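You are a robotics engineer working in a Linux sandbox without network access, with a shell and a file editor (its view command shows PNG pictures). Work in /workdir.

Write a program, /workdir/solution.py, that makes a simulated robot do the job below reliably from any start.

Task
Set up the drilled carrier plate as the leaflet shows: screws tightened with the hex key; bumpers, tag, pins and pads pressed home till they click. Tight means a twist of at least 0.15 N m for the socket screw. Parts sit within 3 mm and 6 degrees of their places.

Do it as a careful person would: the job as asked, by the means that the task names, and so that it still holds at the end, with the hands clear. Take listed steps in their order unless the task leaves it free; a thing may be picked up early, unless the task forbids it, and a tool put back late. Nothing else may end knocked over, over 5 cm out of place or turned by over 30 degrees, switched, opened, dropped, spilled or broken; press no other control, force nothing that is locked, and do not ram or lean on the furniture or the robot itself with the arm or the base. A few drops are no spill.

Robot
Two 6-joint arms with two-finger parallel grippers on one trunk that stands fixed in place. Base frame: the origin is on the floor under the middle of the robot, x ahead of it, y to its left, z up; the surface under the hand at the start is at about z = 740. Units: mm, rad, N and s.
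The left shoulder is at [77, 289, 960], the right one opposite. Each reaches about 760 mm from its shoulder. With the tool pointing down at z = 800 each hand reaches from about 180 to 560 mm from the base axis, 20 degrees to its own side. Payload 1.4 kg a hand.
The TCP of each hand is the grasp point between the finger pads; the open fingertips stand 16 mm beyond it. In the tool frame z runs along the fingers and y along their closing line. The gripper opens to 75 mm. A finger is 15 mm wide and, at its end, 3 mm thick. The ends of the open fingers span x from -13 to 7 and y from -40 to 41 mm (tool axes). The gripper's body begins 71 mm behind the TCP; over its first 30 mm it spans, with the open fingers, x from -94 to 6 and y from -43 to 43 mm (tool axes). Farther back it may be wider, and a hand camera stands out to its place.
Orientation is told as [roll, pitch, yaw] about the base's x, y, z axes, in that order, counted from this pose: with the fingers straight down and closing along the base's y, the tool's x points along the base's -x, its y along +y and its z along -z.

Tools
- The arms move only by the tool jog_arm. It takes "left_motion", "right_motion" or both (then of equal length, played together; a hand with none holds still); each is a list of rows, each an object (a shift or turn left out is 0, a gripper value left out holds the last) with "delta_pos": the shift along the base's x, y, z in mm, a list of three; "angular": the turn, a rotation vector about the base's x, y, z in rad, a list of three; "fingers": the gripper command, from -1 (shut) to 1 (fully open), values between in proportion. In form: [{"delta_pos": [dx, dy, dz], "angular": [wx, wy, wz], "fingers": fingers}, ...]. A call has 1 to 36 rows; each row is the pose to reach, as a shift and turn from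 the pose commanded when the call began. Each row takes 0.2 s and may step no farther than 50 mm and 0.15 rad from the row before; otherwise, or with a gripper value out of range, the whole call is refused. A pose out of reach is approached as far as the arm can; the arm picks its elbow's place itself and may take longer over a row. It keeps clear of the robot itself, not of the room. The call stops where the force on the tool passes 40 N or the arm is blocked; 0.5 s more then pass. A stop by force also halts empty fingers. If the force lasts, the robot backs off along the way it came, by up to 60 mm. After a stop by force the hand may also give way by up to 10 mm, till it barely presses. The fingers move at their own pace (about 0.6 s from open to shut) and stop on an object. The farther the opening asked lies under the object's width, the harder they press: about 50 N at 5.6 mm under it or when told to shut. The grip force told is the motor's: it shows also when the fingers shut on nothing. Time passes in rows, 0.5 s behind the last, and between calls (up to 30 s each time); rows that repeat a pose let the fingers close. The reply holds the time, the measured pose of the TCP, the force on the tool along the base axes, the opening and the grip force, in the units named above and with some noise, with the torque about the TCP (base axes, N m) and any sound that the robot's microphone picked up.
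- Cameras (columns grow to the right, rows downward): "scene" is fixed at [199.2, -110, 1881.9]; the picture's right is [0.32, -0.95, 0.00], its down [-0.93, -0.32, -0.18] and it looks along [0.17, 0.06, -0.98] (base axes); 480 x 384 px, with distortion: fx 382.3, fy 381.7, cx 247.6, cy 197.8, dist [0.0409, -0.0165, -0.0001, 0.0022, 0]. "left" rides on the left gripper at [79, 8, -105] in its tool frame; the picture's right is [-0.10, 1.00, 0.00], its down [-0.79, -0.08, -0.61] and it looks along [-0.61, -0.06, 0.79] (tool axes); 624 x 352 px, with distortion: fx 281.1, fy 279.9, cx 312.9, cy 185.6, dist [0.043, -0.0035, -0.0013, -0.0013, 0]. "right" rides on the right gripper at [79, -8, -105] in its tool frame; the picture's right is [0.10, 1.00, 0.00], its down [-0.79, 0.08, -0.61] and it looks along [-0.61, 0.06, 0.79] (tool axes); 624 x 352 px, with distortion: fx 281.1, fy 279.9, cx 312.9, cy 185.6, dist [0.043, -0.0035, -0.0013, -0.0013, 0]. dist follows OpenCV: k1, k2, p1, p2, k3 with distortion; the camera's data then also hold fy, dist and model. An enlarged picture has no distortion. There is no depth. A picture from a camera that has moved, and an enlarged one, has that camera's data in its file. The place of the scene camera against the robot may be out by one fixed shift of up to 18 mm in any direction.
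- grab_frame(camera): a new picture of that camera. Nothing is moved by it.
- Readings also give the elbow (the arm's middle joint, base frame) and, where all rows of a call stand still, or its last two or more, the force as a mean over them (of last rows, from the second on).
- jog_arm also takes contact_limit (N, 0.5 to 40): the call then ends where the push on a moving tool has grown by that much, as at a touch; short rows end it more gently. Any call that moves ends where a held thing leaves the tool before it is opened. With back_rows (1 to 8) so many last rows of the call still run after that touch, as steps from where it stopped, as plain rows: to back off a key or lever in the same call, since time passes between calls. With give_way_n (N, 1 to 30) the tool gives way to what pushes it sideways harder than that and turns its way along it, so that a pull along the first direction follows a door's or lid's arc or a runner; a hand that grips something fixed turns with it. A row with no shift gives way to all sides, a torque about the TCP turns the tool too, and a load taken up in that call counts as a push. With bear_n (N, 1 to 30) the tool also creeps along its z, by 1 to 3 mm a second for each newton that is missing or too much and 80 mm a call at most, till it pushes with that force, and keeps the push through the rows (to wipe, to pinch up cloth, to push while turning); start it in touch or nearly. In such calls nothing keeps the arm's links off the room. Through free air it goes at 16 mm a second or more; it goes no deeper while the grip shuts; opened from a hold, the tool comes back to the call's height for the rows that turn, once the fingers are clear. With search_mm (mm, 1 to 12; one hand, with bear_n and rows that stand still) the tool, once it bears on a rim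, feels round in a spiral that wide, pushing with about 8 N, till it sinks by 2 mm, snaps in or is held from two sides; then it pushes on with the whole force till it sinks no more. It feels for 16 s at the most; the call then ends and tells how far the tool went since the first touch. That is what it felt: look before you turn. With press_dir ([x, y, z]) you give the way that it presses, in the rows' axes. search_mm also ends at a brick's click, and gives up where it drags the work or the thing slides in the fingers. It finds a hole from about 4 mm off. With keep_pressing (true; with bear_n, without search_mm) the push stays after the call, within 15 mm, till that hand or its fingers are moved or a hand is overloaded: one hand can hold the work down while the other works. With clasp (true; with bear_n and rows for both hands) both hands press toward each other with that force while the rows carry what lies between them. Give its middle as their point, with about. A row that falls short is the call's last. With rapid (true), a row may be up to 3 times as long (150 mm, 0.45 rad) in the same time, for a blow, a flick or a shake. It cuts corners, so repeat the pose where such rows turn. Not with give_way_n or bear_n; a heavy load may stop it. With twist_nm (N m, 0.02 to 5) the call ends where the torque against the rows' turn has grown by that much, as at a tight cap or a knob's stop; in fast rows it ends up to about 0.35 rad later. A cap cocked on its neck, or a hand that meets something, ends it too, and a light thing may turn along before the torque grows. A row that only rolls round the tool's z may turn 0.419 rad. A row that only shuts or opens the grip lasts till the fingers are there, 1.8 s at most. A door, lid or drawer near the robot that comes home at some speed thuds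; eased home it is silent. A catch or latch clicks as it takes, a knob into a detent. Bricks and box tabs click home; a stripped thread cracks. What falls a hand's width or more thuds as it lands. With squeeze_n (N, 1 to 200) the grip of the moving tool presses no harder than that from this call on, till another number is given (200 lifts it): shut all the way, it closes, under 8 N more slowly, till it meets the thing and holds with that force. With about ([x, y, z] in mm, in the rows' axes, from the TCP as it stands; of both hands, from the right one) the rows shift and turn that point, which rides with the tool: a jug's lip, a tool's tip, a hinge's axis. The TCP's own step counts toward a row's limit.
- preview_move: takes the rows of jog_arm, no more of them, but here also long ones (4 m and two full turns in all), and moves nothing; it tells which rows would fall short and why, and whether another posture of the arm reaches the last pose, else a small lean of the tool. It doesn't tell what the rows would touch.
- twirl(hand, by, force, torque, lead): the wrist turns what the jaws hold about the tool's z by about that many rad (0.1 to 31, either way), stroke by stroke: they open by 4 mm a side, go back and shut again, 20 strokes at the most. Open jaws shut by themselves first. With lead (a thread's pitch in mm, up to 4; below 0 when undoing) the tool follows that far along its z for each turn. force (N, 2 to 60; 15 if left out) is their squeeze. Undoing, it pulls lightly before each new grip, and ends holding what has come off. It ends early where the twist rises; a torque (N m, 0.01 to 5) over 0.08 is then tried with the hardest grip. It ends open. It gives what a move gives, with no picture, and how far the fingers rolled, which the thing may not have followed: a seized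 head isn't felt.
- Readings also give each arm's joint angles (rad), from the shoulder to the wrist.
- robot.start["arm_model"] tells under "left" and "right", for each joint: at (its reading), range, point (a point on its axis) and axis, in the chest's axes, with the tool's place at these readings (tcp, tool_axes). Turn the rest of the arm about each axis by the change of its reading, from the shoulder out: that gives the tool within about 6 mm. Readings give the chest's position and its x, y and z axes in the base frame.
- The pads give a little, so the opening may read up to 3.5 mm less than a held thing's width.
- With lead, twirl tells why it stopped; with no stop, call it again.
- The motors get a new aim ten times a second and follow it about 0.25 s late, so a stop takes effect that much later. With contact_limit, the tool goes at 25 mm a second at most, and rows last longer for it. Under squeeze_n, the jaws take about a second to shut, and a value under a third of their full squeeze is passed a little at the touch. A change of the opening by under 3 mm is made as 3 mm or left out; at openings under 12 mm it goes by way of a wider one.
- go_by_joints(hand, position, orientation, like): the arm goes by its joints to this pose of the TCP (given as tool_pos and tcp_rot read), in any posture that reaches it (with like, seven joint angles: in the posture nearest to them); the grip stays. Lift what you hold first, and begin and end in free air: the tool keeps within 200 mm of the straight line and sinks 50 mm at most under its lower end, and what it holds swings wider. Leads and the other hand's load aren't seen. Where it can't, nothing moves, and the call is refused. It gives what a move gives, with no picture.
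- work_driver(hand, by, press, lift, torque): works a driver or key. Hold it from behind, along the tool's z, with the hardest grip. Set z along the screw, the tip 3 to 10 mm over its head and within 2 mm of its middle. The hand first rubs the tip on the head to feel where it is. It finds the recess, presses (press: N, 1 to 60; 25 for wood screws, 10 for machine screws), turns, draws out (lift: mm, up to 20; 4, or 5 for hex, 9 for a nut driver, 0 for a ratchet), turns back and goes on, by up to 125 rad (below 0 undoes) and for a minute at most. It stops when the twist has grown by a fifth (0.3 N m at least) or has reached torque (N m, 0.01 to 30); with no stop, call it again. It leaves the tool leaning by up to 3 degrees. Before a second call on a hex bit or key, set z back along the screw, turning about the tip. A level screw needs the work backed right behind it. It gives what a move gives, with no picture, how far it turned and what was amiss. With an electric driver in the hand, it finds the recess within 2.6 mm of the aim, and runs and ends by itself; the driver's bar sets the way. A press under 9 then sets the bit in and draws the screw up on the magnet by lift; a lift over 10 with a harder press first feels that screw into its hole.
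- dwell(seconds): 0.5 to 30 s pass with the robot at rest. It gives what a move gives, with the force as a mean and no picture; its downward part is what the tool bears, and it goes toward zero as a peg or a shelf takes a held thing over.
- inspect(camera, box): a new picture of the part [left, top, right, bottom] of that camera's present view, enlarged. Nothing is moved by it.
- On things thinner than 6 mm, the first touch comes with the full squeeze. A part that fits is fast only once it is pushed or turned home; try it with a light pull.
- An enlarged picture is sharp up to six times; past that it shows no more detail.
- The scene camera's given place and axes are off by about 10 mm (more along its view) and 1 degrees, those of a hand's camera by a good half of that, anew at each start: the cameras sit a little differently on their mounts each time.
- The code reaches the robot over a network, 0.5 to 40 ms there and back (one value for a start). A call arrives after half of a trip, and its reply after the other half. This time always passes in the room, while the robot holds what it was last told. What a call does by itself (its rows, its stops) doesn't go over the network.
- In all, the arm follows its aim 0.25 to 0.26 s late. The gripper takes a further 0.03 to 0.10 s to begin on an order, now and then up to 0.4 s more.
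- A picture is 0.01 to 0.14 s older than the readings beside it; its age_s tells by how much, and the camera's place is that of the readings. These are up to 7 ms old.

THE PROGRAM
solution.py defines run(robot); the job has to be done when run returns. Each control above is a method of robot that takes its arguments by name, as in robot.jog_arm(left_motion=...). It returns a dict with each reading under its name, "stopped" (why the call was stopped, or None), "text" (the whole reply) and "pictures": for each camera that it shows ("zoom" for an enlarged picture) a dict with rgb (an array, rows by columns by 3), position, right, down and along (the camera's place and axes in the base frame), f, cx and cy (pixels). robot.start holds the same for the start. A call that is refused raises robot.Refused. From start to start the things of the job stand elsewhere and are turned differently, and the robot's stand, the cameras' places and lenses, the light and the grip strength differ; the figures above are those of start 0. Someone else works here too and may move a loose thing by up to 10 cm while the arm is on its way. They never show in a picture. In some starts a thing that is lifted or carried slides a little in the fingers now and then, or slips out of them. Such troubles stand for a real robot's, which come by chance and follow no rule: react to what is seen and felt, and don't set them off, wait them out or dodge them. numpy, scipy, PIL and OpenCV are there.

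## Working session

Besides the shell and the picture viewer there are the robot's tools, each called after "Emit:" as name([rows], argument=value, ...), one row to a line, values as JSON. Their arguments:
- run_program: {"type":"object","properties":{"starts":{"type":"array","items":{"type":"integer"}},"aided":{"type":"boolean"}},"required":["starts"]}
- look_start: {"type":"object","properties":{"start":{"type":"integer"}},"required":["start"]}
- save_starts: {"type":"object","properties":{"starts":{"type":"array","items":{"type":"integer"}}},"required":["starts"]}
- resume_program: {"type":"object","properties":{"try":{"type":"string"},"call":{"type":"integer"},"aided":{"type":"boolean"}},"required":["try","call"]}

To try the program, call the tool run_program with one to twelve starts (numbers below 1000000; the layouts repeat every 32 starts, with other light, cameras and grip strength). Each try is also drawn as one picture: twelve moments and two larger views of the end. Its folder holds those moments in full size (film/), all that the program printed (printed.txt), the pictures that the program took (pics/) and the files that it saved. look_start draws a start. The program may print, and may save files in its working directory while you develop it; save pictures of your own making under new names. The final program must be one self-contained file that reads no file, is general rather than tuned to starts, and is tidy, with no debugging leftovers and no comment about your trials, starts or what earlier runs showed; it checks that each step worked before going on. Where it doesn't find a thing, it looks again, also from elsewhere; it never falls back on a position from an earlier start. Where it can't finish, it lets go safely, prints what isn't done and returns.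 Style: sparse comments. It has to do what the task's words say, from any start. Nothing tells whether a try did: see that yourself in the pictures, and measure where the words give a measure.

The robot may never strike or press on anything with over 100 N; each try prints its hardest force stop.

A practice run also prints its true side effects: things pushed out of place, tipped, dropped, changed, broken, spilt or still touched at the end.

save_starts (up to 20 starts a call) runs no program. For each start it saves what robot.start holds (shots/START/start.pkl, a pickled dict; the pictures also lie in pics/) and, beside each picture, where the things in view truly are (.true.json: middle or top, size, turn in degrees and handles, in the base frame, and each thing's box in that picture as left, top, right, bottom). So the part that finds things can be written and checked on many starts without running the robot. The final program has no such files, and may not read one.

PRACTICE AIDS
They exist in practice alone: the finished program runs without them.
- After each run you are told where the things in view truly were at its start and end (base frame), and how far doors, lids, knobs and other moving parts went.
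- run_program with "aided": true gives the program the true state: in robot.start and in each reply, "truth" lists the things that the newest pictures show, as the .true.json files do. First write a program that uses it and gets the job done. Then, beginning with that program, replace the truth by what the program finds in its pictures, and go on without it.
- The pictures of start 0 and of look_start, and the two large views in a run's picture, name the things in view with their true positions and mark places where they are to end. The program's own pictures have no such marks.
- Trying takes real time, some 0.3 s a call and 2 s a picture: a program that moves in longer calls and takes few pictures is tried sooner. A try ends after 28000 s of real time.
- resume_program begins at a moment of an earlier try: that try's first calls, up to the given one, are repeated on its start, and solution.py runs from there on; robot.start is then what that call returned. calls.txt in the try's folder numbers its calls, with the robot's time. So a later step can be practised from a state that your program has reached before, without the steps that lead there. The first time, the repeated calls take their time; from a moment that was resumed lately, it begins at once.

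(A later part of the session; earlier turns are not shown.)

```bash
cd /workdir; wc -l src/*.py; cat src/d_arm.py
```

```text
    99 src/a_geom.py
   312 src/b_shapes.py
   186 src/c_vision.py
   315 src/d_arm.py
    73 src/e_plate.py
   264 src/f_world.py
   416 src/g_plan.py
   193 src/h_moves.py
   196 src/i_hands.py
   157 src/j_fit.py
   172 src/k_screws.py
   217 src/l_job.py
  2600 total


# ---------------------------------------------------------------- arms

class Trouble(Exception):
    """A step did not work."""


class Stopped(Trouble):
    """A move ended early."""


BASES = {'left': np.array([60.0, 300, 960]), 'right': np.array([60.0, -300, 960])}
UPPER_ARM, FOREARM, FOREARM_RISE = 264.0, np.hypot(245, 60), np.arctan2(60, 245)
JOINT_LOW = np.array([-2.0, -1.536, -1.12, -3.107, -1.536, -2.06])
JOINT_HIGH = np.array([2.0, 2.059, 1.483, -0.035, 1.536, 2.06])
JOINT_AXES = (2, 1, 1, 1, 0, 2)
STIFFNESS = np.array([80.0, 80, 80, 10, 10, 10])
PLAY = np.array([2.2, 0, 0, 0, 1.5, 1.3]) / 1000
FRICTION_LAG = np.array([1.9, 6, 4.5, 4.5, 4.5, 4]) / 1000 + PLAY
MOST_LAG = 0.36
GIVE = np.array([1, 0.75, 0.6, 4.9, 5, 5]) / 1000
SAG = np.array([1.05, 2.5, 6, 4]) / 1000
LINK_MASSES = ((1.47, (0, 0, 132)), (0.98, (122, 0, 54)), (0.47, (0, 0, -55)), (0.4, (0, 0, -5)), (0.6, (0, 0, -80)))
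FLANGE = frame(DOWN, (-44, 0, -166.3))
# Doubt of the reading errors: joint offsets, flex under gravity, twist of the base, twist of the tool.
ERROR_DOUBT = np.r_[[0.04] * 6, 0.0005, 0.0015, 0.002, 0.003, 5, 5, 6, 0.012, 0.012, 0.002, 1.5, 1.5, 2.5, 0.01, 0.01, 0.01]


def links(q):
    frames = [frame(rz(q[0]))]
    for R, p in ((ry(q[1]), (20, 0, 0)), (ry(q[2]), (0, 0, 264)), (ry(q[3]), (245, 0, 60)), (rx(q[4]), (0, 0, -74)),
                 (rz(q[5]), (0, 0, 0))):
        frames.append(frames[-1] @ frame(R, p))
    return frames


def forward(q):
    return links(q)[-1] @ FLANGE


def backward(M):
    """Joint angles for one tool pose or a stack of them, counted from the arm's base."""
    x, z = M[..., :3, 0], M[..., :3, 2]
    w = M[..., :3, 3] - 166.3 * z - 44 * x
    yaw = np.arctan2(w[..., 1], w[..., 0])
    out = np.stack([np.cos(yaw), np.sin(yaw), 0 * yaw], -1)
    side = np.arcsin(np.clip(z[..., 1] * out[..., 0] - z[..., 0] * out[..., 1], -1, 1))
    tilt = np.arctan2((z * out).sum(-1), -z[..., 2])
    r, h = np.hypot(w[..., 0], w[..., 1]) - 20 - 74 * np.sin(tilt), w[..., 2] + 74 * np.cos(tilt)
    d = np.hypot(r, h)
    shoulder = np.pi / 2 - np.arctan2(h, r) - np.arccos(np.clip((UPPER_ARM ** 2 + d * d - FOREARM ** 2) / (2 * UPPER_ARM * d), -1, 1))
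    elbow = np.pi / 2 + FOREARM_RISE - np.arccos(np.clip((UPPER_ARM ** 2 + FOREARM ** 2 - d * d) / (2 * UPPER_ARM * FOREARM), -1, 1))
    ahead = out * np.cos(tilt)[..., None] + EZ * np.sin(tilt)[..., None]
    roll = np.arctan2(-(M[..., :3, 1] * ahead).sum(-1), -(x * ahead).sum(-1))
    return np.stack([yaw, shoulder, elbow, -tilt - shoulder - elbow, side, roll], -1)


def joint_slack(q):
    return np.minimum(q - JOINT_LOW, JOINT_HIGH - q).min(-1)


def joint_torques(q, point, force, torque=(0, 0, 0), upto=6):
    return np.array([(np.cross(point - F[:3, 3], force) / 1000 + torque) @ F[:3, a] * (j < upto)
                     for j, (F, a) in enumerate(zip(links(q), JOINT_AXES))])


def gravity_torques(q):
    frames = links(q)
    moment, mass, torques = np.zeros(3), 0.0, []
    for j in range(5, 0, -1):
        m, p = LINK_MASSES[j - 1]
        moment, mass = moment + m * apply(frames[j], p), mass + m
        lever, axis = moment - mass * frames[j][:3, 3], frames[j][:3, JOINT_AXES[j]]
        torques.append(9.81e-3 * (lever[0] * axis[1] - lever[1] * axis[0]))
    return np.array(torques[:0:-1])


def between(A, B, s):
    return frame(rot(s * rotvec(B[:3, :3] @ A[:3, :3].T)) @ A[:3, :3], (1 - s) * A[:3, 3] + s * B[:3, 3])


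def gap(A, B):
    return norm(A[:3, 3] - B[:3, 3]), norm(rotvec(A[:3, :3] @ B[:3, :3].T))


class Link:
    """The robot, with its latest readings."""

    def __init__(self, robot):
        self.robot, self.reply, self.heard = robot, robot.start, ''

    def call(self, name, **arguments):
        try:
            reply = getattr(self.robot, name)(**arguments)
        except self.robot.Refused as refusal:
            raise Trouble(f'{name} was refused: {refusal}')
        if 'left_tool_pos' in reply:
            self.reply = reply
        self.heard += ' '.join(re.findall('heard:.*', reply['text'].lower()))
        return reply


class Arm:
    """One arm. Poses are true ones in the base frame; joint angles are as the motors read them."""

    def __init__(self, link, name):
        self.link, self.name, self.base = link, name, BASES[name]
        self.mirror = np.array([1, np.sign(self.base[1]), 1])
        self.sent = self.reading()
        self.first = View(link.reply['pictures'][name])
        self.eye = self.mount = inv(self.sent) @ self.first.told
        self.errors, self.local = np.zeros(len(ERROR_DOUBT)), np.eye(4)
        self.goal = self.motors = self.links = self.command = backward(shift(-self.base) @ self.sent)
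        self.side, self.drift, self.skew, self.sightings = np.zeros(6), np.zeros(6), np.zeros(3), []
        self.held = self.grip = self.span = self.wood = None

    def reading(self):
        reply = self.link.reply
        return frame(Rotation.from_euler('xyz', reply[self.name + '_tcp_rot']).as_matrix() @ DOWN, reply[self.name + '_tool_pos'])

    def track(self, reading):
        self.motors = backward(shift(-self.base) @ reading)
        self.links = np.clip(self.links, self.motors - PLAY, self.motors + PLAY)

    def joints(self):
        """Where the links stand, allowing for the play and the give of the gears."""
        return self.links - GIVE * STIFFNESS * (self.command - self.motors)

    def width(self):
        return self.link.reply[self.name + '_grip_width']

    def has_lost(self):
        return self.held is not None and self.width() < max(self.span - 9, 3)

    def hand(self):
        return make_hand(round(self.width() * 2) / 2)

    def model(self, q, errors, torques=None):
        flex = (SAG + errors[6:10]) * (gravity_torques(q) if torques is None else torques)
        return shift(self.base) @ twist(errors[10:16]) @ forward(q + errors[:6] + np.r_[0, flex, 0]) @ twist(errors[16:])

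    def pose(self, q=None):
        return self.local @ self.model(self.joints() if q is None else q, self.errors)

    def rough(self, M):
        """Joint angles for a pose or a stack of poses, leaving out the flex."""
        root = self.local @ shift(self.base) @ twist(self.errors[10:16])
        return backward(inv(root) @ M @ inv(twist(self.errors[16:]))) - self.errors[:6]

    def solve(self, M):
        q = rough = self.rough(M)
        for _ in range(2):
            q = rough - np.r_[0, (SAG + self.errors[6:10]) * gravity_torques(q), 0]
        return q

    def aimed(self, radius, z, bearing, tilt, roll=0.0):
        return frame(rz(bearing) @ ry(-tilt) @ rz(roll) @ DOWN, self.base * (1, 1, 0) + rz(bearing) @ (radius, 0, z))

    def play(self, joints, width=None, **options):
        for start in range(0, len(joints), 36):
            poses = [shift(self.base) @ forward(q) for q in joints[start:start + 36]]
            rows = [{'delta_pos': (M[:3, 3] - self.sent[:3, 3]).tolist(),
                     'angular': rotvec(M[:3, :3] @ self.sent[:3, :3].T).tolist()} for M in poses]
            if width is not None:
                rows[0]['fingers'] = float(np.clip(width / 37.5 - 1, -1, 1))
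            reply = self.link.call('jog_arm', **{self.name + '_motion': rows}, **options)
            self.sent, self.command = poses[-1], joints[start + len(poses) - 1]
            for q in joints[start:start + 36]:
                self.links = np.where(abs(q - self.command) > 0.02, q, self.links)
            self.track(self.reading())
            if reply['stopped'] or 'out of reach' in reply['text']:
                self.sent, self.goal, self.command = self.reading(), self.motors, self.motors
                raise Stopped(reply['stopped'] or 'the arm fell short')

    def glide(self, path, step=35.0, turn=0.12, rest=1, width=None, **options):
        """Command the joints along a path, easing in and out."""
        path = np.array([self.command, *path])
        fine = np.vstack([path[:1]] + [np.linspace(a, b, int(abs(b - a).max() / 0.1) + 2)[1:] for a, b in zip(path, path[1:])])
        poses = [forward(q) for q in fine]
        cost = [max(d / step, a / turn, abs(j).max() / (1.5 * turn), 1e-6)
                for (d, a), j in zip(map(gap, poses, poses[1:]), np.diff(fine, axis=0))]
        along = np.r_[0, np.cumsum(cost)]
        pace = np.ones(1)
        while pace.sum() < along[-1]:
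            count = np.arange(len(pace) + 1)
            pace = np.minimum(1, 0.4 * (1 + np.minimum(count, count[::-1])))
        marks = np.cumsum(pace) / pace.sum() * along[-1]
        rows = np.stack([np.interp(marks, along, column) for column in fine.T], 1)
        self.play([*rows, *[rows[-1]] * rest], width, **options)

    def load(self, q, weight):
        """The joint offsets that carry the held thing."""
        middle = apply(forward(q), apply(self.grip, self.held.shape.middle) if self.held else 14 * EZ)
        return joint_torques(q, middle, weight * EZ) * (1 / STIFFNESS + GIVE)

    def follow(self, path, learn=0.3, press=0.0, **options):
        """Go along a path of joint angles, making up for load and friction; part of the miss is learnt for the next move."""
        rows, start, weight = [], self.joints(), self.held.kind.weight if self.held else 0
        self.drift = self.drift * np.exp(-norm(path[-1] - start) / 0.5)
        for before, q in zip([start, *path], path):
            self.side = np.clip(self.side + (q - before) / 0.002, -1, 1)
            rows.append(q + self.drift + self.side * FRICTION_LAG + self.load(q, weight - press))
        self.glide(rows, **options)
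        self.goal = path[-1]
        note('land', self, start, learn, options)
        self.drift = self.drift + learn * np.clip(self.goal - self.joints(), -0.04, 0.04)

    def line(self, M, step=20.0, **options):
        start = self.pose(self.goal)
        distance, turn = gap(start, M)
        count = int(max(distance / 10, turn / 0.06)) + 1
        path = [self.solve(between(start, M, (i + 1) / count)) for i in range(count)]
        if joint_slack(np.array(path)).min() < 0:
            raise Trouble('a straight move leaves the reach of the arm')
        self.follow(path, step=step, **options)

    def settle(self, M, tolerance=0.5, point=(0, 0, 0), tries=6):
        """Trim the command until this point of the tool stands where pose M puts it."""
        for _ in range(tries):
            miss = (apply(self.pose(), point) - apply(M, point)) * (1, 1, 0.6)
            if norm(miss) < tolerance and gap(self.pose(), M)[1] < 0.012 * max(1, 2 * tolerance):
                break
            self.follow([self.solve(M)], 0.4, step=10)

    def bear(self, M, force, point, torque=(0, 0, 0), step=15.0):
        """Aim at pose M and add the joint offsets that make this point of the tool push with the force."""
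        self.goal = self.solve(M)
        push = joint_torques(self.goal, apply(forward(self.goal), point), force, np.array(torque)) * (1 / STIFFNESS + GIVE)
        push *= min(1, MOST_LAG / max(abs(push).max(), 1e-9))
        self.side = np.clip(self.side + (self.goal + push - self.joints()) / 0.002, -1, 1)
        aim = self.goal + self.drift + self.side * FRICTION_LAG + push
        self.glide([np.clip(aim, JOINT_LOW + 0.02, JOINT_HIGH - 0.02)], step=step, turn=0.08, rest=2)

    def fingers(self, width, squeeze=200):
        self.play([self.command], width, squeeze_n=squeeze)

    def look(self, points=None, least=104):
        """A picture, enlarged to the given points of the room if any."""
        if points is None:
            view = View(self.link.call('grab_frame', camera=self.name)['pictures'][self.name])
        else:
            seen = apply(inv(self.pose() @ self.eye), points)
            seen = np.c_[(seen[:, :2] / np.maximum(seen[:, 2:], 10)).clip(-1.3, 1.3), np.ones(len(seen))]
            uv = cv2.projectPoints(seen, np.zeros(3), np.zeros(3), *self.first.lens)[0][:, 0].clip(0, self.first.size)
            size = self.first.size * min(1, max(least / self.first.size[0], (np.ptp(uv, axis=0) / self.first.size).max()))
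            corner = ((uv.min(0) + uv.max(0) - size) / 2).clip(0, self.first.size - size)
            view = View(self.link.call('inspect', camera=self.name, box=[int(v) for v in (*corner, *(corner + size))])['pictures']['zoom'])
        self.track(shift(-self.skew) @ view.told @ inv(self.mount))
        view.joints, view.motors, view.reading, view.arm, view.hand = self.joints(), self.motors, self.reading(), self, self.hand()
        self.place(view)
        return view

    def place(self, view):
        view.tool = self.pose(view.joints)
        view.pose = view.tool @ self.eye

    def find_fingers(self):
        """Measure where the camera sits on the gripper, from the fingers in its picture."""
        self.link.call('dwell', seconds=0.5)
        view, hand = self.look(), self.hand()
        self.mount = inv(self.reading()) @ view.told
        rough = max((fit(hand, shift(self.mount[:3, 2] * d), [(view, self.mount)], [5, 5, 5, 0.01, 0.01, 0.01], self.mount)
                     for d in (-12, 0, 12)), key=lambda f: f.score)
        if rough.score < 0.65:
            return False
        self.eye = inv(rough.pose) @ self.mount
        shots = [(self.look(apply(self.pose(), box(-5, 5, y - 8, y + 8, -28, 22))), self.mount) for y in (-40, 40)]
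        fine = fit(hand, rough.pose, shots + [(view, self.mount)], [1.5, 1.5, 1.5, 0.008, 0.008, 0.008], search=False)
        self.eye = inv(fine.pose) @ self.mount
        return fine.score > 0.62

    def match_readings(self, views):
        """The poses told with the pictures and with the readings differ by a fixed shift; measure it."""
        A = np.vstack([np.c_[np.eye(3), view.reading[:3, :3]] for view in views] + [0.1 * np.eye(3, 6)])
        x = np.linalg.lstsq(A, np.concatenate([(view.told - view.reading)[:3, 3] for view in views] + [np.zeros(3)]), rcond=None)[0]
        self.skew, self.mount = x[:3], frame(self.mount[:3, :3], x[3:])
        for view in views:
            view.joints = view.joints + backward(shift(-self.base - self.skew) @ view.told @ inv(self.mount)) - view.motors
            self.place(view)

    def viewing(self, spot, R, distance, ray=(0, -0.25, 1)):
        """The tool pose of orientation R from which the camera sees the spot along this ray."""
        camera = frame(R) @ self.eye
        return frame(R, spot - camera[:3, 3] - distance * camera[:3, :3] @ unit(ray))

    def add_sighting(self, view, found, pivot):
        doubt = 3 * found.cov + np.diag(np.square([0.4, 0.4, 0.4, 0.003, 0.003, 0.003]))
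        self.sightings.append((view.joints, gravity_torques(view.joints), inv(view.pose) @ found.pose @ pivot, inv(pivot),
                               np.linalg.inv(np.linalg.cholesky(doubt))))

    def misfit(self, errors, plate):
        misses = []
        for q, torques, seen, pivot, weight in self.sightings:
            D = pivot @ inv(plate) @ self.model(q, errors, torques) @ self.eye @ seen
            miss = weight @ np.r_[D[:3, 3], (D - D.T)[(2, 0, 1), (1, 2, 0)] / 2]
            misses.append(miss / (1 + miss @ miss / 30) ** 0.25 if len(self.sightings) > 3 else miss)
        return np.concatenate(misses + [errors / ERROR_DOUBT])


def calibrate(arms, plate, fixed=False):
    """Fit the arms' reading errors, and unless fixed the plate's place, to all sightings of the plate."""
    count = len(ERROR_DOUBT)

    def moved(x):
        return plate if fixed else plate @ frame(rz(x[-1]), (x[-3], x[-2], 0))

    def misfit(x):
        return np.concatenate([arm.misfit(x[i * count:(i + 1) * count], moved(x)) for i, arm in enumerate(arms)] + [x[-3:] / 50])

    scale = np.r_[np.tile(ERROR_DOUBT, len(arms)), 10, 10, 0.03]
    x = least_squares(misfit, np.r_[np.concatenate([arm.errors for arm in arms]), 0, 0, 0], x_scale=scale, max_nfev=5).x
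    for i, arm in enumerate(arms):
        arm.errors, arm.local = x[i * count:(i + 1) * count], np.eye(4)
    return moved(x)
```

```bash
cd /workdir; cat src/k_screws.py; cat dev/t81.py
```

```text
# ---------------------------------------------------------------- the screws

PITCH, SCREW_TRAVEL, SOCKET_DEPTH, TIGHT = 1.25, 6.5, 4.0, 0.3


def widest_turn(arm, room, pivot, grasp, cloud):
    """The first and last angle of the longest clockwise turn about the pivot's z that the arm can make with this grasp."""
    tools = pivot @ spins(72) @ grasp
    good = (joint_slack(arm.rough(tools)) > 0.12) & (joint_slack(arm.rough(shift(0, 0, 20) @ tools)) > 0.04)
    good[good] = room.lack(tools[good], cloud) <= 0
    runs = [np.argmin(np.r_[np.roll(good[::-1], i + 1), False]) for i in range(72)]
    first = int(np.argmax(runs))
    return first * np.pi / 36, (first - runs[first] + 1) * np.pi / 36


def head_grasp(lean):
    """A grasp of a screw's head that keeps the fingers above its underside."""
    R = ry(-lean) @ DOWN
    return frame(R, (-6.25 * max(0, 1 - lean / 0.7), 0, 27.3) - R @ (6, 0, 16))


def turning(arm, pivot, grasp, first, last, sink=0.0):
    """Joint angles that turn the hand about the pivot's z, sinking by so much."""
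    return [arm.solve(pivot @ frame(rz(first + s * (last - first)), (0, 0, -s * sink)) @ grasp)
            for s in np.linspace(0, 1, int(abs(last - first) / 0.1) + 2)[1:]]


def key_grasp(lean):
    """A grasp of the key's handle by its ends."""
    R = ry(-lean) @ DOWN
    return frame(R, (KEY_LENGTH - 11) * EZ - R @ (-1.5, 0, 7.5))


def socket(screw_seat):
    x, y, z = screw_seat.local[:3, 3]
    return Seat(screw_seat.world, f'the {screw_seat.name} screw', KEY, x, y, z + SCREW.height - SOCKET_DEPTH, SOCKET_DEPTH, under=screw_seat)


class Screwer(Fitter):
    def screw_height(self, arm, seat, doubt):
        """Look how high the screw stands over the place where its thread takes."""
        screw = seat.thing
        views = [arm.look() for _ in range(int(doubt > 1))] + [arm.look(around(seat.under.thing, seat.under.pose, 3 + doubt))]
        self.align(arm, seat, views, doubt)
        found = fit(screw.shape, screw.pose, [(views[-1], views[-1].pose)], [0.2, 0.2, doubt, 0.004, 0.004, 1e-3], screw.pose @ shift(0, 0, 29),
                    self.world.blockers(screw), colour='black')
        note('view', views[-1], 'screw', 'screw', found.pose)
        note('screw', found.score, found.count, apply(inv(seat.pose) @ found.pose, (0, 0, 29)) - (0, 0, 29))
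        if found.score < 0.3:
            raise Trouble(f'the {seat.name} screw is not seen in its hole')
        return apply(inv(seat.pose), found.pose[:3, 3])[2]

    def stroke(self, arm, screw, grasp, first, span):
        """Pinch the head lightly, turn it, let go and turn back."""
        pivot, sink = screw.pose, span * PITCH / (2 * np.pi)
        arm.line(pivot @ frame(rz(first)) @ grasp, step=8)
        arm.settle(pivot @ frame(rz(first)) @ grasp, 1.4, (0, 0, 14), 2)
        note('at head', apply(inv(pivot) @ arm.pose() @ inv(grasp), (0, 0, 30)) - (0, 0, 30))
        arm.fingers(0, 6)
        note('pinched', arm.width(), self.link.reply[arm.name + '_finger_force'])
        with contextlib.suppress(Stopped):
            arm.follow(turning(arm, pivot, grasp, first, first - span, sink), learn=0, press=1.0, turn=0.14)
        note('turned', apply(inv(pivot) @ arm.pose() @ inv(grasp), (0, 0, 30)) - (0, 0, 30), arm.width())
        arm.follow([arm.goal], learn=0, width=27)
        reached = first - span + wrap(heading((inv(pivot) @ arm.pose() @ inv(grasp))[:3, 0]) - first + span)
        arm.follow(turning(arm, shift(0, 0, 1.5) @ pivot, grasp, reached, first), turn=0.14)

    def run_down(self, seat):
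        """Spin the screw in by hand until a last quarter turn is left for the key."""
        screw, room, options = seat.thing, Room(self.world, seat.thing), []
        for arm, lean in itertools.product(self.arms, np.radians([5, 15, 25, 35, 45])):
            first, last = widest_turn(arm, room, seat.pose @ shift(0, 0, -SCREW_TRAVEL), head_grasp(lean), hand_cloud(arm, 27, stroke=14))
            options.append((min(first - last, 3.4) - 0.5 * lean, arm, head_grasp(lean), first, last))
        _, arm, grasp, first, last = max(options, key=lambda option: option[0])
        span = min(first - last, 3.4)
        first = (first + last + span) / 2
        note('run down', arm.name, np.degrees([angle(grasp[:3, 2], -EZ), first, span]))
        if span < 0.5:
            raise Trouble(f'there is no room to turn the {seat.name} screw')
        self.travel(arm, shift(0, 0, 14) @ screw.pose @ frame(rz(first)) @ grasp, 27)
        self.screw_height(arm, seat, 2.5)
        arm.line(shift(0, 0, 3) @ screw.pose @ frame(rz(first)) @ grasp, step=8)
        start = self.screw_height(arm, seat, 1.0)
        bias = start if abs(start) < 0.9 else 0
        gaps, patience = [SCREW_TRAVEL + start - bias], int(9 / span) + 2
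        while gaps[-1] > 0.35 and (len(gaps) < patience or gaps[-patience] - gaps[-1] > 0.3):
            self.stroke(arm, screw, grasp, first, min(span, 2 * np.pi * (gaps[-1] - 0.2) / PITCH))
            gaps.append(SCREW_TRAVEL + self.screw_height(arm, seat, 1.0) - bias)
            screw.pose = seat.pose @ shift(0, 0, gaps[-1] - SCREW_TRAVEL)
        self.rise(arm)
        note('gaps', np.array(gaps))
        if gaps[-1] > 1.3:
            raise Trouble(f'the {seat.name} screw does not run in')
        seat.local = inv(seat.root) @ screw.pose

    def take_key(self, key, seats):
        """Draw the key from its block, in the grasp that leaves most room to turn it on the screws."""
        room, options = Room(self.world, key), []
        for arm, lean, flip in itertools.product(self.arms, np.radians([10, 18, 26, 33, 39, 45]), spins(2)):
            grasp = key_grasp(lean)
            take = key.pose @ flip @ grasp
            cost = pose_costs(arm, room, take[None, None], np.array([72]), 3)[0, 0] + reach_cost(arm, shift(0, 0, 12) @ take)
            if np.isfinite(cost):
                spans = [np.subtract(*widest_turn(arm, room, socket(seat).pose, grasp, hand_cloud(arm, 72))) for seat in seats]
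                options.append((min(*spans, 1.8) + 3 * min(*spans, 1.3) - 0.2 * cost - lean - 0.4 * (lean > 0.7), Leg(arm, grasp, 72, cost, take)))
        if not options:
            raise Trouble('the hex key is out of reach')
        leg = max(options, key=lambda option: option[0])[1]
        note('key', leg.arm.name, np.degrees(angle(leg.take[:3, 2], -EZ)))
        self.pick(key, leg)
        key.home = False
        self.rise(leg.arm)
        return leg.arm

    def twist_on(self, arm):
        return self.link.reply[arm.name + '_torque'][2]

    def move_key(self, arm, seat, turn, place, press):
        """Turn the key about its shaft to this angle, with its tip going to this place."""
        start = inv(seat.pose) @ arm.pose(arm.goal) @ arm.grip
        start[:3, 3] = self.offset(arm, seat)
        path = [arm.solve(seat.pose @ between(start, frame(rz(turn), place), s) @ inv(arm.grip)) for s in (1 / 3, 2 / 3, 1)]
        arm.follow(path, learn=0, press=press, turn=0.1, rest=2)
        note('turn', np.degrees(turn), self.offset(arm, seat), np.array(place), np.array(self.link.reply[arm.name + '_torque']), np.array(self.link.reply[arm.name + '_wrist_force']), self.link.heard)

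    def turn_key(self, arm, seat, turn, last):
        """Turn the key, feeling round for the socket; returns the angle reached, whether it got in, and whether the screw is tight."""
        inside, firm, top = False, 0, min(self.offset(arm, seat)[2], seat.entry + 1.5)
        for count in range(40):
            place = self.offset(arm, seat)
            inside = (inside or place[2] < max(top - 2.3, seat.entry - 2.6) or self.twist_on(arm) > 0.18) and place[2] > -5.5
            firm = (firm + 1) * (self.twist_on(arm) > TIGHT - 0.03 * (firm > 0))
            if firm > 1 or turn <= last - 0.04 * (self.twist_on(arm) > 0.18) or not inside and (count > 6 or norm(place[:2]) > 4):
                break
            turn -= np.clip((TIGHT + 0.08 - self.twist_on(arm)) / 1.3, 0.02, min(0.26, max(turn - last, 0.05)))
            sideways = 0.8 * place if inside else rz(2.4 * count) @ EX * (count > 0) * (1 + 0.15 * count)
            self.move_key(arm, seat, turn, (*sideways[:2], place[2]), 4)
        return turn, inside, firm > 1

    def draw_key(self, arm, seat, turn):
        """Ease the key back till it is slack in the socket, and lift it out."""
        for count, pull in enumerate((0, 1, 2, 2, 3, 3, 4, 4, 5, 6, 7, 8, 10, 12)):
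            place = self.offset(arm, seat)
            if place[2] > seat.entry + 1.5:
                break
            turn += np.clip(self.twist_on(arm) / 4, -0.03, 0.06) + 0.02 * (-1) ** count * (count > 5)
            self.move_key(arm, seat, turn, place * (0.8, 0.8, 1) + 2.5 * EZ, -pull)
        arm.line(seat.pose @ frame(rz(turn), (seat.entry + 8) * EZ) @ inv(arm.grip), step=6, learn=0)
        note('out', self.offset(arm, seat))
        return turn

    def tighten(self, arm, screw_seat):
        """Set the key in the screw and turn it, setting it again as often as needed, till the twist is high enough."""
        seat = socket(screw_seat)
        first, last = widest_turn(arm, Room(self.world, arm.held), seat.pose, inv(arm.grip), hand_cloud(arm, 72))
        turn = first = min(first, (first + last) / 2 + 1.3)
        note('tighten', np.degrees([first, last]))
        key = Seat(self.world, seat.name, KEY, *seat.local[:3, 3], seat.entry, first, screw_seat)
        self.approach(arm, key, None)
        for _ in range(14):
            key.local = seat.local @ frame(rz(turn))
            self.touch_down(arm, key, None, np.zeros(3))
            turn, inside, screw_seat.tight = self.turn_key(arm, seat, turn, last)
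            turn = self.draw_key(arm, seat, turn)
            if screw_seat.tight:
                return
            back = (first - turn - 0.1) // (np.pi / 3) * np.pi / 3 + 0.1 if inside and first - turn > 1.15 else first - turn
            arm.follow(turning(arm, shift(0, 0, seat.entry + 8) @ seat.pose, inv(arm.grip), turn, turn + back))
            turn += back
        raise Trouble(f'the key does not get {seat.name} tight')
from harness import *
COLOURS['bright']=1-COLOURS['black']
TIP=Shape().add_block(prism(circle(0,0,3.44,6),0,12),1);TIP.rows=TIP.rows[TIP.rows[:,2]<12];TIP.rows[TIP.rows[:,2]==0,12]=4
ims=[];res={}
for r in map(int,sys.argv[1:]):
    vs=kept(f'027_start{r}');idx=[i for i,v in enumerate(vs) if v.info[1]=='hex key' and v.info[0]=='held'][1:]
    for i in idx:
        v=vs[i];M=v.info[2];piv=frame(M[:3,:3],apply(M,(0,0,91)))
        t0=time.process_time()
        f=max((fit(TIP,piv@frame(ry(a))@inv(piv)@M,[(v,v.pose)],[.01,.01,.01,.012,.025,.01],piv,colour='bright') for a in (-.08,-.04,0,.04,.08)),key=lambda f:f.score*min(1,f.count/25))
        d=apply(inv(M),f.pose[:3,3]);res[r,i]=(f.pose,f.score,f.count)
        print(r,i,round(f.score,2),f.count,d.round(1),apply(inv(v.tool),f.pose[:3,3]).round(1),end=' | ' if i%4<2 else '\n')
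        if i in idx[::max(1,len(idx)//8)][:8]:
            im=np.ascontiguousarray((255*(v.rgb/255.)**.7).astype('u1'));im=draw(v,v.pose,[(TIP,f.pose)],1,[],im=im)
            u=v.project(apply(inv(v.pose),f.pose[:3,3])).astype(int);im=np.pad(im,((90,90),(90,90),(0,0)),mode='edge')[max(u[1],0):max(u[1],0)+180,u[0]:u[0]+180].copy()
            if im.shape[:2]==(180,180): cv2.putText(im,f'{r}:{i} {f.score:.2f}',(2,14),0,.5,(255,255,0));ims.append(im)
    print()
sheet(ims,8,1);pickle.dump(res,open('t81.pkl','wb'))
```

```bash
cd /workdir; cat src/i_hands.py src/j_fit.py
```

```text
# ---------------------------------------------------------------- picking up, passing on and setting down

SQUEEZE = {BUMPER: 25, PAD: 25}


class Gone(Trouble):
    """A thing is not where it was thought to be."""

    def __init__(self, thing):
        super().__init__(f'the {thing.kind.name} is not where it was')
        self.thing = thing


def widened(points, margin):
    return np.vstack([points + margin * e for e in (EX, -EX, EY, -EY)])


def around(thing, pose, margin):
    return widened(apply(pose, thing.kind.corners), margin)


def colour_fill(world, view, kind, pose):
    """From -1 to 1: how much of the thing's outline shows its colour."""
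    middles, normals = kind.painted.skin
    facing = np.maximum(normals @ unit(apply(inv(pose), view.pose[:3, 3]) - kind.shape.middle), 0)
    votes = Evidence(world, [view], kind.colour, []).read(0, apply(pose, middles))
    return facing @ votes / (facing @ (votes != 0) + 0.1 * facing.sum())


class Handler(Worker):
    def opening(self, arm, room, tool, width):
        """The widest useful opening for which there is room."""
        for spare in (20, 14):
            if room.lack(tool[None], hand_cloud(arm, min(75, width + spare)), 1)[0] <= 0:
                return min(75, width + spare)
        return min(75, width + 9)

    def examine(self, arm, thing, doubt):
        """Measure a resting thing from close by; the arm's own height error is learnt with it."""
        view, old = arm.look(around(thing, thing.pose, 6 + 2 * doubt)), thing.middle()
        turn = 1e-3 if thing.kind.round and abs(thing.pose[2, 2]) > 0.999 else 0.03 * doubt
        found = fit(thing.shape, thing.pose, [(view, view.pose)], [doubt, doubt, 0.5 * doubt, 0.006, 0.006, turn], shift(old),
                    self.world.blockers(thing), colour=thing.kind.colour)
        fill, middle = colour_fill(self.world, view, thing.kind, found.pose), apply(found.pose, thing.shape.middle)
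        note('view', view, 'examine', thing.kind.name, found.pose)
        note('examine', thing.kind.name, found.score, fill, found.count, middle - old)
        if found.score < 0.3 or fill < -0.1:
            raise Gone(thing)
        thing.pose = frame(rz(rotvec(found.pose @ inv(thing.pose))[2]), (*middle[:2], old[2])) @ shift(-old) @ thing.pose
        arm.local, thing.sure = shift(0, 0, old[2] - middle[2]) @ arm.local, True

    def grip(self, arm, thing, leg, tool, opening):
        """Shut the fingers on the thing; the tool pose is the one that was aimed at."""
        arm.fingers(0, SQUEEZE.get(thing.kind, 200))
        miss = untwist(inv(arm.pose()) @ tool)
        note('closed', arm.width(), leg.width, self.link.reply[arm.name + '_finger_force'], miss * (1, 1, 1, 57, 57, 57))
        least, most = (4, leg.width + 6) if leg.rough else (leg.width - (7 if thing.kind in SQUEEZE else 4), leg.width + 2.5)
        if not least < arm.width() < most:
            arm.fingers(opening)
            return False
        arm.held, arm.span = thing, arm.width() + 2 if leg.rough else leg.width
        arm.grip = twist(miss * (1, 0, 1, 0, 1, 0)) @ (inv(leg.grasp) if leg.rough else inv(tool) @ thing.pose)
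        return True

    def let_go(self, arm, spare=8):
        arm.held = None
        arm.fingers(min(75, arm.span + spare))

    def take_hold(self, thing, leg):
        """Come down on a resting thing, looking on the way, and grip it; returns the pose just above."""
        arm, grasp = leg.arm, inv(thing.pose) @ leg.take
        opening = self.opening(arm, Room(self.world, thing), leg.take, leg.width)
        way = perch(arm, Room(self.world), hand_cloud(arm, opening), leg.take, 0)
        above = shift(way[min(2, len(way) - 1)][:3, 3] - leg.take[:3, 3])
        self.travel(arm, way[-1], opening)
        self.examine(arm, thing, 3.0)
        arm.line(above @ thing.pose @ grasp, step=12)
        for _ in range(3):
            self.examine(arm, thing, 1.2)
            arm.settle(above @ thing.pose @ grasp, 0.4 * (opening - leg.width), (0, 0, 10), 4)
            arm.line(thing.pose @ grasp, step=10)
            if (arm.pose() - thing.pose @ grasp)[2, 3] < 5:
                arm.settle(thing.pose @ grasp, 0.8, (0, 0, 10), 4)
                note('miss', untwist(inv(thing.pose @ grasp) @ arm.pose()) * (1, 1, 1, 57, 57, 57))
                if self.grip(arm, thing, leg, thing.pose @ grasp, opening):
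                    return above @ thing.pose @ grasp
            note('held up', (arm.pose() - thing.pose @ grasp)[2, 3])
            arm.line(above @ thing.pose @ grasp, step=10)
        raise Gone(thing)

    def pick(self, thing, leg):
        leg.arm.line(self.take_hold(thing, leg), step=10)
        self.check_grip(leg.arm)

    def fit_held(self, arm, views, doubt, others=()):
        """Measure how the thing sits in the fingers; it may have slid down in them, and rubber is squashed."""
        thing, view = arm.held, views[-1]
        narrow = min(1, (arm.width() + 1.1) / arm.span) if thing.kind is BUMPER else 1
        middle = shift(apply(arm.grip, thing.shape.middle))
        squash = inv(arm.grip) @ middle @ np.diag([narrow ** -0.2, narrow, 1, 1]) @ inv(middle) @ arm.grip

        def fit_from(pose, doubt):
            sigma = np.array([1, 0.4, 1, 0.008, 0.04, 0.008]) * np.minimum(doubt, (9, 1.5, 9, 1.5, 9, 1.5))
            return fit(thing.shape, pose, [(v, view.pose) for v in views], sigma, view.tool @ shift(0, 0, 8),
                       lambda view: [(view.hand, view.tool, 0.8), *others], colour=thing.kind.colour)

        start = view.tool @ arm.grip @ squash
        found = fit_from(start, doubt)
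        if found.score < 0.58:
            slid = fit_from(max((fit_from(shift(0, 0, -drop) @ start, 3) for drop in (0, 6, 12, 18)), key=lambda f: f.score).pose, 1)
            note('slid', found.score, found.count, slid.score, slid.count)
            found = slid if slid.score > max(found.score + 0.05, 0.38) and slid.count > 0.6 * found.count else found
        grip = inv(view.tool) @ found.pose @ np.linalg.inv(squash)
        note('held', thing.kind.name, found.score, found.count, untwist(shift(0, 0, -8) @ grip @ inv(arm.grip) @ shift(0, 0, 8)) * (1, 1, 1, 57, 57, 57))
        note('view', view, 'held', thing.kind.name, found.pose)
        if found.score > 0.33:
            arm.grip = twist(untwist(grip))
        return found.score > 0.33

    def check_grip(self, arm):
        if arm.has_lost():
            raise Trouble(f'the {arm.held.kind.name} slipped out')
        if not self.fit_held(arm, [arm.look(around(arm.held, arm.pose() @ arm.grip, 8))], 1.5):
            self.fit_held(arm, [arm.look(around(arm.held, shift(0, 0, -10) @ arm.pose() @ arm.grip, 25))], 2.5)

    def hand_over(self, thing, leg):
        giver, taker, opening = leg.before.arm, leg.arm, leg.width + 12
        self.travel(giver, leg.leave)
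        self.check_grip(giver)
        thing.pose = giver.pose() @ giver.grip
        spin = inv(thing.pose) @ leg.take @ inv(leg.grasp)
        grasp = frame(rz(np.arctan2(spin[1, 0] - spin[0, 1], spin[0, 0] + spin[1, 1]) * thing.kind.round)) @ leg.grasp
        self.travel(taker, thing.pose @ grasp @ shift(0, 0, -45), opening, alone=False)
        for doubt, back in ((3.0, 18), (1.2, 0)):
            thing.pose = giver.pose() @ giver.grip
            view = taker.look(around(thing, thing.pose, 6 + 2 * doubt))
            found = fit(thing.shape, thing.pose, [(view, view.pose)], [doubt] * 3 + [0.01 * doubt] * 3, shift(thing.middle()),
                        lambda view: [(view.hand, view.tool, 1), (giver.hand(), giver.pose(), 1.5)], colour=thing.kind.colour)
            note('view', view, 'offered', thing.kind.name, found.pose)
            note('offered', found.score, found.count, apply(found.pose, thing.shape.middle) - thing.middle(), 'apart', hand_distance([taker.pose()], hand_cloud(taker, opening), giver))
            if found.score > 0.3:
                taker.local = thing.pose @ inv(found.pose) @ taker.local
            taker.line(thing.pose @ grasp @ shift(0, 0, -back), step=10)
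        thing.pose = giver.pose() @ giver.grip
        taker.settle(thing.pose @ grasp, 0.8, (0, 0, 10), 4)
        note('miss', untwist(inv(thing.pose @ grasp) @ taker.pose()) * (1, 1, 1, 57, 57, 57))
        note('view', taker.look(), 'meeting', thing.kind.name, thing.pose)
        gripped = self.grip(taker, thing, leg, thing.pose @ grasp, opening)
        if gripped:
            self.let_go(giver, 10)
        free = giver if gripped else taker
        free.line(free.pose(free.goal) @ shift(0, 0, -45), step=12)
        self.park(free)
        if not gripped:
            raise Trouble(f'the other hand missed the {thing.kind.name}')
        self.check_grip(taker)

    def aim(self, arm, pose, tool, rise=0.0):
        """The tool pose, turned like the given one, that holds the part so far above the pose."""
        if arm.held.kind.round:
            spin = inv(pose) @ tool @ arm.grip
            pose = pose @ frame(rz(np.arctan2(spin[1, 0] - spin[0, 1], spin[0, 0] + spin[1, 1])))
        return shift(0, 0, rise) @ pose @ inv(arm.grip)

    def rise(self, arm, height=22):
        start = arm.pose(arm.goal)
        arm.line(perch(arm, Room(self.world, arm.held), hand_cloud(arm, arm.width(), True), start, 3)[:1 + round(height / 10)][-1], step=10)

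    def drag(self, thing, arm, tool, move):
        """Press the shut fingertips on the thing and slide it."""
        start = thing.middle()
        self.travel(arm, shift(0, 0, 20) @ tool, 30)
        self.examine(arm, thing, 3.0)
        tool = shift(thing.middle() - start) @ tool
        arm.fingers(0)
        arm.line(shift(0, 0, 5) @ tool, step=8)
        arm.settle(shift(0, 0, 5) @ tool, 1.0, (0, 0, 16), 4)
        arm.line(tool, step=5, learn=0, press=4)
        note('drag', thing.kind.name, arm.name, move, np.degrees(angle(tool[:3, 2], -EZ)), (arm.pose() - tool)[:3, 3])
        arm.line(shift(move) @ tool, step=8, learn=0, press=4)
        note('dragged', (arm.pose() - tool)[:3, 3])
        thing.pose = shift((arm.pose() - tool)[:3, 3] * (1, 1, 0)) @ thing.pose
        arm.line(shift(0, 0, 25) @ arm.pose(), step=10, learn=0)

    def set_down(self, arm, pose, tool):
        thing = arm.held
        self.travel(arm, self.aim(arm, pose, tool, 20))
        self.check_grip(arm)
        pose = self.aim(arm, pose, tool) @ arm.grip
        arm.line(self.aim(arm, pose, tool, -3), step=5, learn=0)
        miss = untwist(inv(shift(pose[:3, 3])) @ arm.pose() @ arm.grip @ inv(frame(pose[:3, :3])))
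        thing.pose = frame(rz(miss[5]) @ pose[:3, :3], pose[:3, 3] + miss[:3] * (1, 1, 0))
        self.let_go(arm)
        self.rise(arm)


# ---------------------------------------------------------------- fitting the parts

CLICKING = (BUMPER, TAG, THIN_PIN, THICK_PIN, PAD)


class Astray(Trouble):
    """The plate or the key block is not where it was thought to be."""


class Balked(Trouble):
    """A part does not go in as it is held."""


class Fitter(Handler):
    def align(self, arm, seat, views, doubt, hidden=()):
        """Correct the arm's pose by what the views show around this seat."""
        spot, others = apply(seat.pose, (0, 0, seat.entry)), self.world.blockers(arm.held, *seat.below())
        found = fit(seat.landmarks, seat.root, [(view, view.pose) for view in views], [doubt] * 3 + [0.004 * doubt] * 3, shift(spot),
                    lambda view: [b for b in others(view) if b[1] is not seat.root] + [(shape, view.tool @ M, 0.8) for shape, M in hidden])
        note('plate', found.score, found.count, untwist(shift(-spot) @ found.pose @ inv(seat.root) @ shift(spot)) * (1, 1, 1, 57, 57, 57))
        if found.score > 0.35:
            arm.local = seat.root @ inv(found.pose) @ arm.local
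            for view in views:
                arm.place(view)
        return found.score > 0.35

    def sight(self, arm, seat, doubt):
        """Measure the held part, and the things around its seat, from where the hand is."""
        thing, spot = arm.held, apply(seat.pose, (0, 0, seat.entry))
        if arm.has_lost():
            raise Trouble(f'the {thing.kind.name} slipped out')
        foot = apply(arm.pose() @ arm.grip, thing.kind.cloud[thing.kind.cloud[:, 2] < 42])
        views = [arm.look(), arm.look(np.vstack([widened(foot, 6), spot + box(-16, 16, -16, 16, -6, 0)]))]
        self.fit_held(arm, views if thing.kind.height > 42 else views[1:], 0.5 * doubt, self.world.blockers(thing)(views[0])[1:])
        good = self.align(arm, seat, views, doubt, [(thing.shape, arm.grip)])
        note('view', views[0], 'wide', 'plate', self.world.plate)
        return good

    def offset(self, arm, seat):
        return apply(inv(seat.pose) @ arm.pose(), arm.grip[:3, 3])

    def push(self, arm, seat, tool, force):
        """Press the held part down with this force; returns its height over the seat."""
        try:
            arm.bear(self.aim(arm, seat.pose, tool, max(self.offset(arm, seat)[2], 0)), -force * EZ, arm.grip[:3, 3])
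        except Stopped as stop:
            if 'blocked' not in str(stop):
                raise
        note('push', force, self.offset(arm, seat), np.degrees((inv(seat.pose) @ arm.pose() @ arm.grip)[:2, 2]), 'F', np.array(self.link.reply[arm.name + '_wrist_force']), arm.width())
        return self.offset(arm, seat)[2]

    def approach(self, arm, seat, tool):
        self.travel(arm, self.aim(arm, seat.pose, tool, seat.entry + 14))
        if not (self.sight(arm, seat, 2.0) or self.sight(arm, seat, 5.0)):
            raise Astray(f'{seat.name} is not seen')

    def touch_down(self, arm, seat, tool, nudge):
        """Lower the held part, by sight, onto the mouth of its seat."""
        arm.line(shift(nudge) @ self.aim(arm, seat.pose, tool, seat.entry + 3.5), step=8)
        self.sight(arm, seat, 1.0)
        note('hover', self.offset(arm, seat), nudge)
        hover = shift(nudge) @ self.aim(arm, seat.pose, tool, seat.entry + 3.5)
        arm.settle(hover, 0.8, arm.grip[:3, 3], 3)
        note('settled', self.offset(arm, seat))
        arm.line(shift(0, 0, -6) @ hover, step=3, learn=0)
        note('touch', self.offset(arm, seat))

    def sinks(self, arm, seat, tool):
        """Push the part into the mouth; it gets a firm push only once it is seen to be on its way."""
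        for force in (2, 4, 7, 11, 16):
            if force == 11:
                self.sight(arm, seat, 1.0)
                x, y, z = self.offset(arm, seat)
                note('seen', x, y, z)
                if z > seat.entry - (0.4 if np.hypot(x, y) < 0.6 else 1.5):
                    return False
            if self.push(arm, seat, tool, force) < seat.started or 'snap' in self.link.heard:
                return norm(self.offset(arm, seat)[:2]) < 7
        return False

    def enter(self, arm, seat, tool):
        """Bring the held part over its seat and get it well started there, feeling round the place if need be."""
        room, nudges, again = Room(self.world, arm.held), [(0, 0)], False
        self.approach(arm, seat, tool)
        self.link.heard, ray = '', frame(rz(heading(-tool[:3, 0])))
        for attempt in range(8):
            deepest, nudge = self.aim(arm, seat.pose, tool, seat.entry - 4), apply(ray, (*nudges[0], 0))
            if joint_slack(arm.rough(deepest)) < 0.03 or room.lack(deepest[None], hand_cloud(arm, arm.span))[0] > 1:
                raise Trouble(f'the {seat.kind.name} has turned in the fingers')
            self.touch_down(arm, seat, tool, nudge)
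            if self.sinks(arm, seat, tool):
                return
            miss = seat.pose[:3, :3] @ self.offset(arm, seat) - nudge
            if not attempt:
                ahead = 2 * np.sign(seat.entry - miss[2])
                nudges += [(ahead, 0), (-ahead, 0), (0, 1.8), (0, -1.8), (2 * ahead, 0), (-2 * ahead, 0), (0, 0)]
            again = norm(miss[:2]) > 1.3 and not again
            nudges = nudges if again else nudges[1:]
            self.push(arm, seat, tool, 0)
            arm.line(self.aim(arm, seat.pose, tool, seat.entry + 9), step=8)
        raise Balked(f'the {seat.kind.name} does not go in at {seat.name}')

    def press(self, arm, seat, tool):
        """Push the started part home, till it clicks if it is of that sort, and leave it there."""
        seat.thing, height = arm.held, 99
        with contextlib.suppress(Stopped):
            for force in (8, 12, 16, 20, 24, 30) if seat.kind in CLICKING else (3, 6, 12):
                if 'snap' in self.link.heard or height < (-7 if seat.kind in CLICKING else 1):
                    break
                height = self.push(arm, seat, tool, force)
        height = self.offset(arm, seat)[2]
        note('pressed', force, self.link.heard, self.offset(arm, seat))
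        seat.clicked |= 'snap' in self.link.heard
        seat.thing.pose, seat.thing.home = seat.pose @ shift(0, 0, height * (height > 1.5 and not seat.clicked)), True
        with contextlib.suppress(Stopped):
            self.push(arm, seat, tool, 0)
        self.let_go(arm)
        self.rise(arm)

    def seen_height(self, arm, seat):
        """Look how far the part stands above its seat."""
        thing = seat.thing
        views = [arm.look(), arm.look(around(thing, thing.pose, 12))]
        self.align(arm, seat, views, 1.0)
        found = max((fit(thing.shape, pose, [(views[1], views[1].pose)], [0.4, 0.4, 2.5, 0.02, 0.02, 1e-3], shift(thing.middle()),
                         self.world.blockers(thing), colour=thing.kind.colour)
                     for pose in (seat.pose, seat.pose @ shift(0, 0, 0.7 * seat.entry))), key=lambda found: found.score)
        fill, height = colour_fill(self.world, views[1], thing.kind, found.pose), apply(inv(seat.pose), found.pose[:3, 3])[2]
        note('view', views[1], 'seated', thing.kind.name, found.pose)
        note('seated', found.score, found.count, fill, untwist(inv(seat.pose) @ found.pose) * (1, 1, 1, 57, 57, 57))
        if (found.score < 0.3 or fill < -0.1) and not seat.clicked:
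            seat.thing = None
            raise Gone(thing)
        return height if found.score >= 0.3 else 0

    def confirm(self, seat, arm=None):
        """Check that the part is home; if it is not, take it by a better hold and press again."""
        thing = seat.thing
        for attempt in range(4):
            if arm:
                height = self.seen_height(arm, seat)
                thing.pose = seat.pose @ shift(0, 0, height * (height > 1))
                if height < 2 if seat.clicked else height < 1.2 and (seat.kind not in CLICKING or attempt > 2):
                    thing.pose, seat.done = seat.pose, True
                    return
            legs = pickups(self.arms, Room(self.world, thing), thing.kind, shift(0, 0, -2.5) @ seat.pose)
            if not legs or attempt == 3:
                break
            leg = min(legs, key=lambda leg: leg.cost + 8 * angle(leg.take[:3, 2], -EZ) ** 2 - 0.3 * attempt * leg.take[2, 3])
            arm, leg.take = leg.arm, thing.pose @ inv(seat.pose) @ shift(0, 0, 2.5) @ leg.take
            note('again', arm.name, np.degrees(angle(leg.take[:3, 2], -EZ)))
            self.take_hold(thing, leg)
            self.link.heard = ''
            self.press(arm, seat, leg.take)
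        raise Trouble(f'the {seat.kind.name} at {seat.name} is not home')
```

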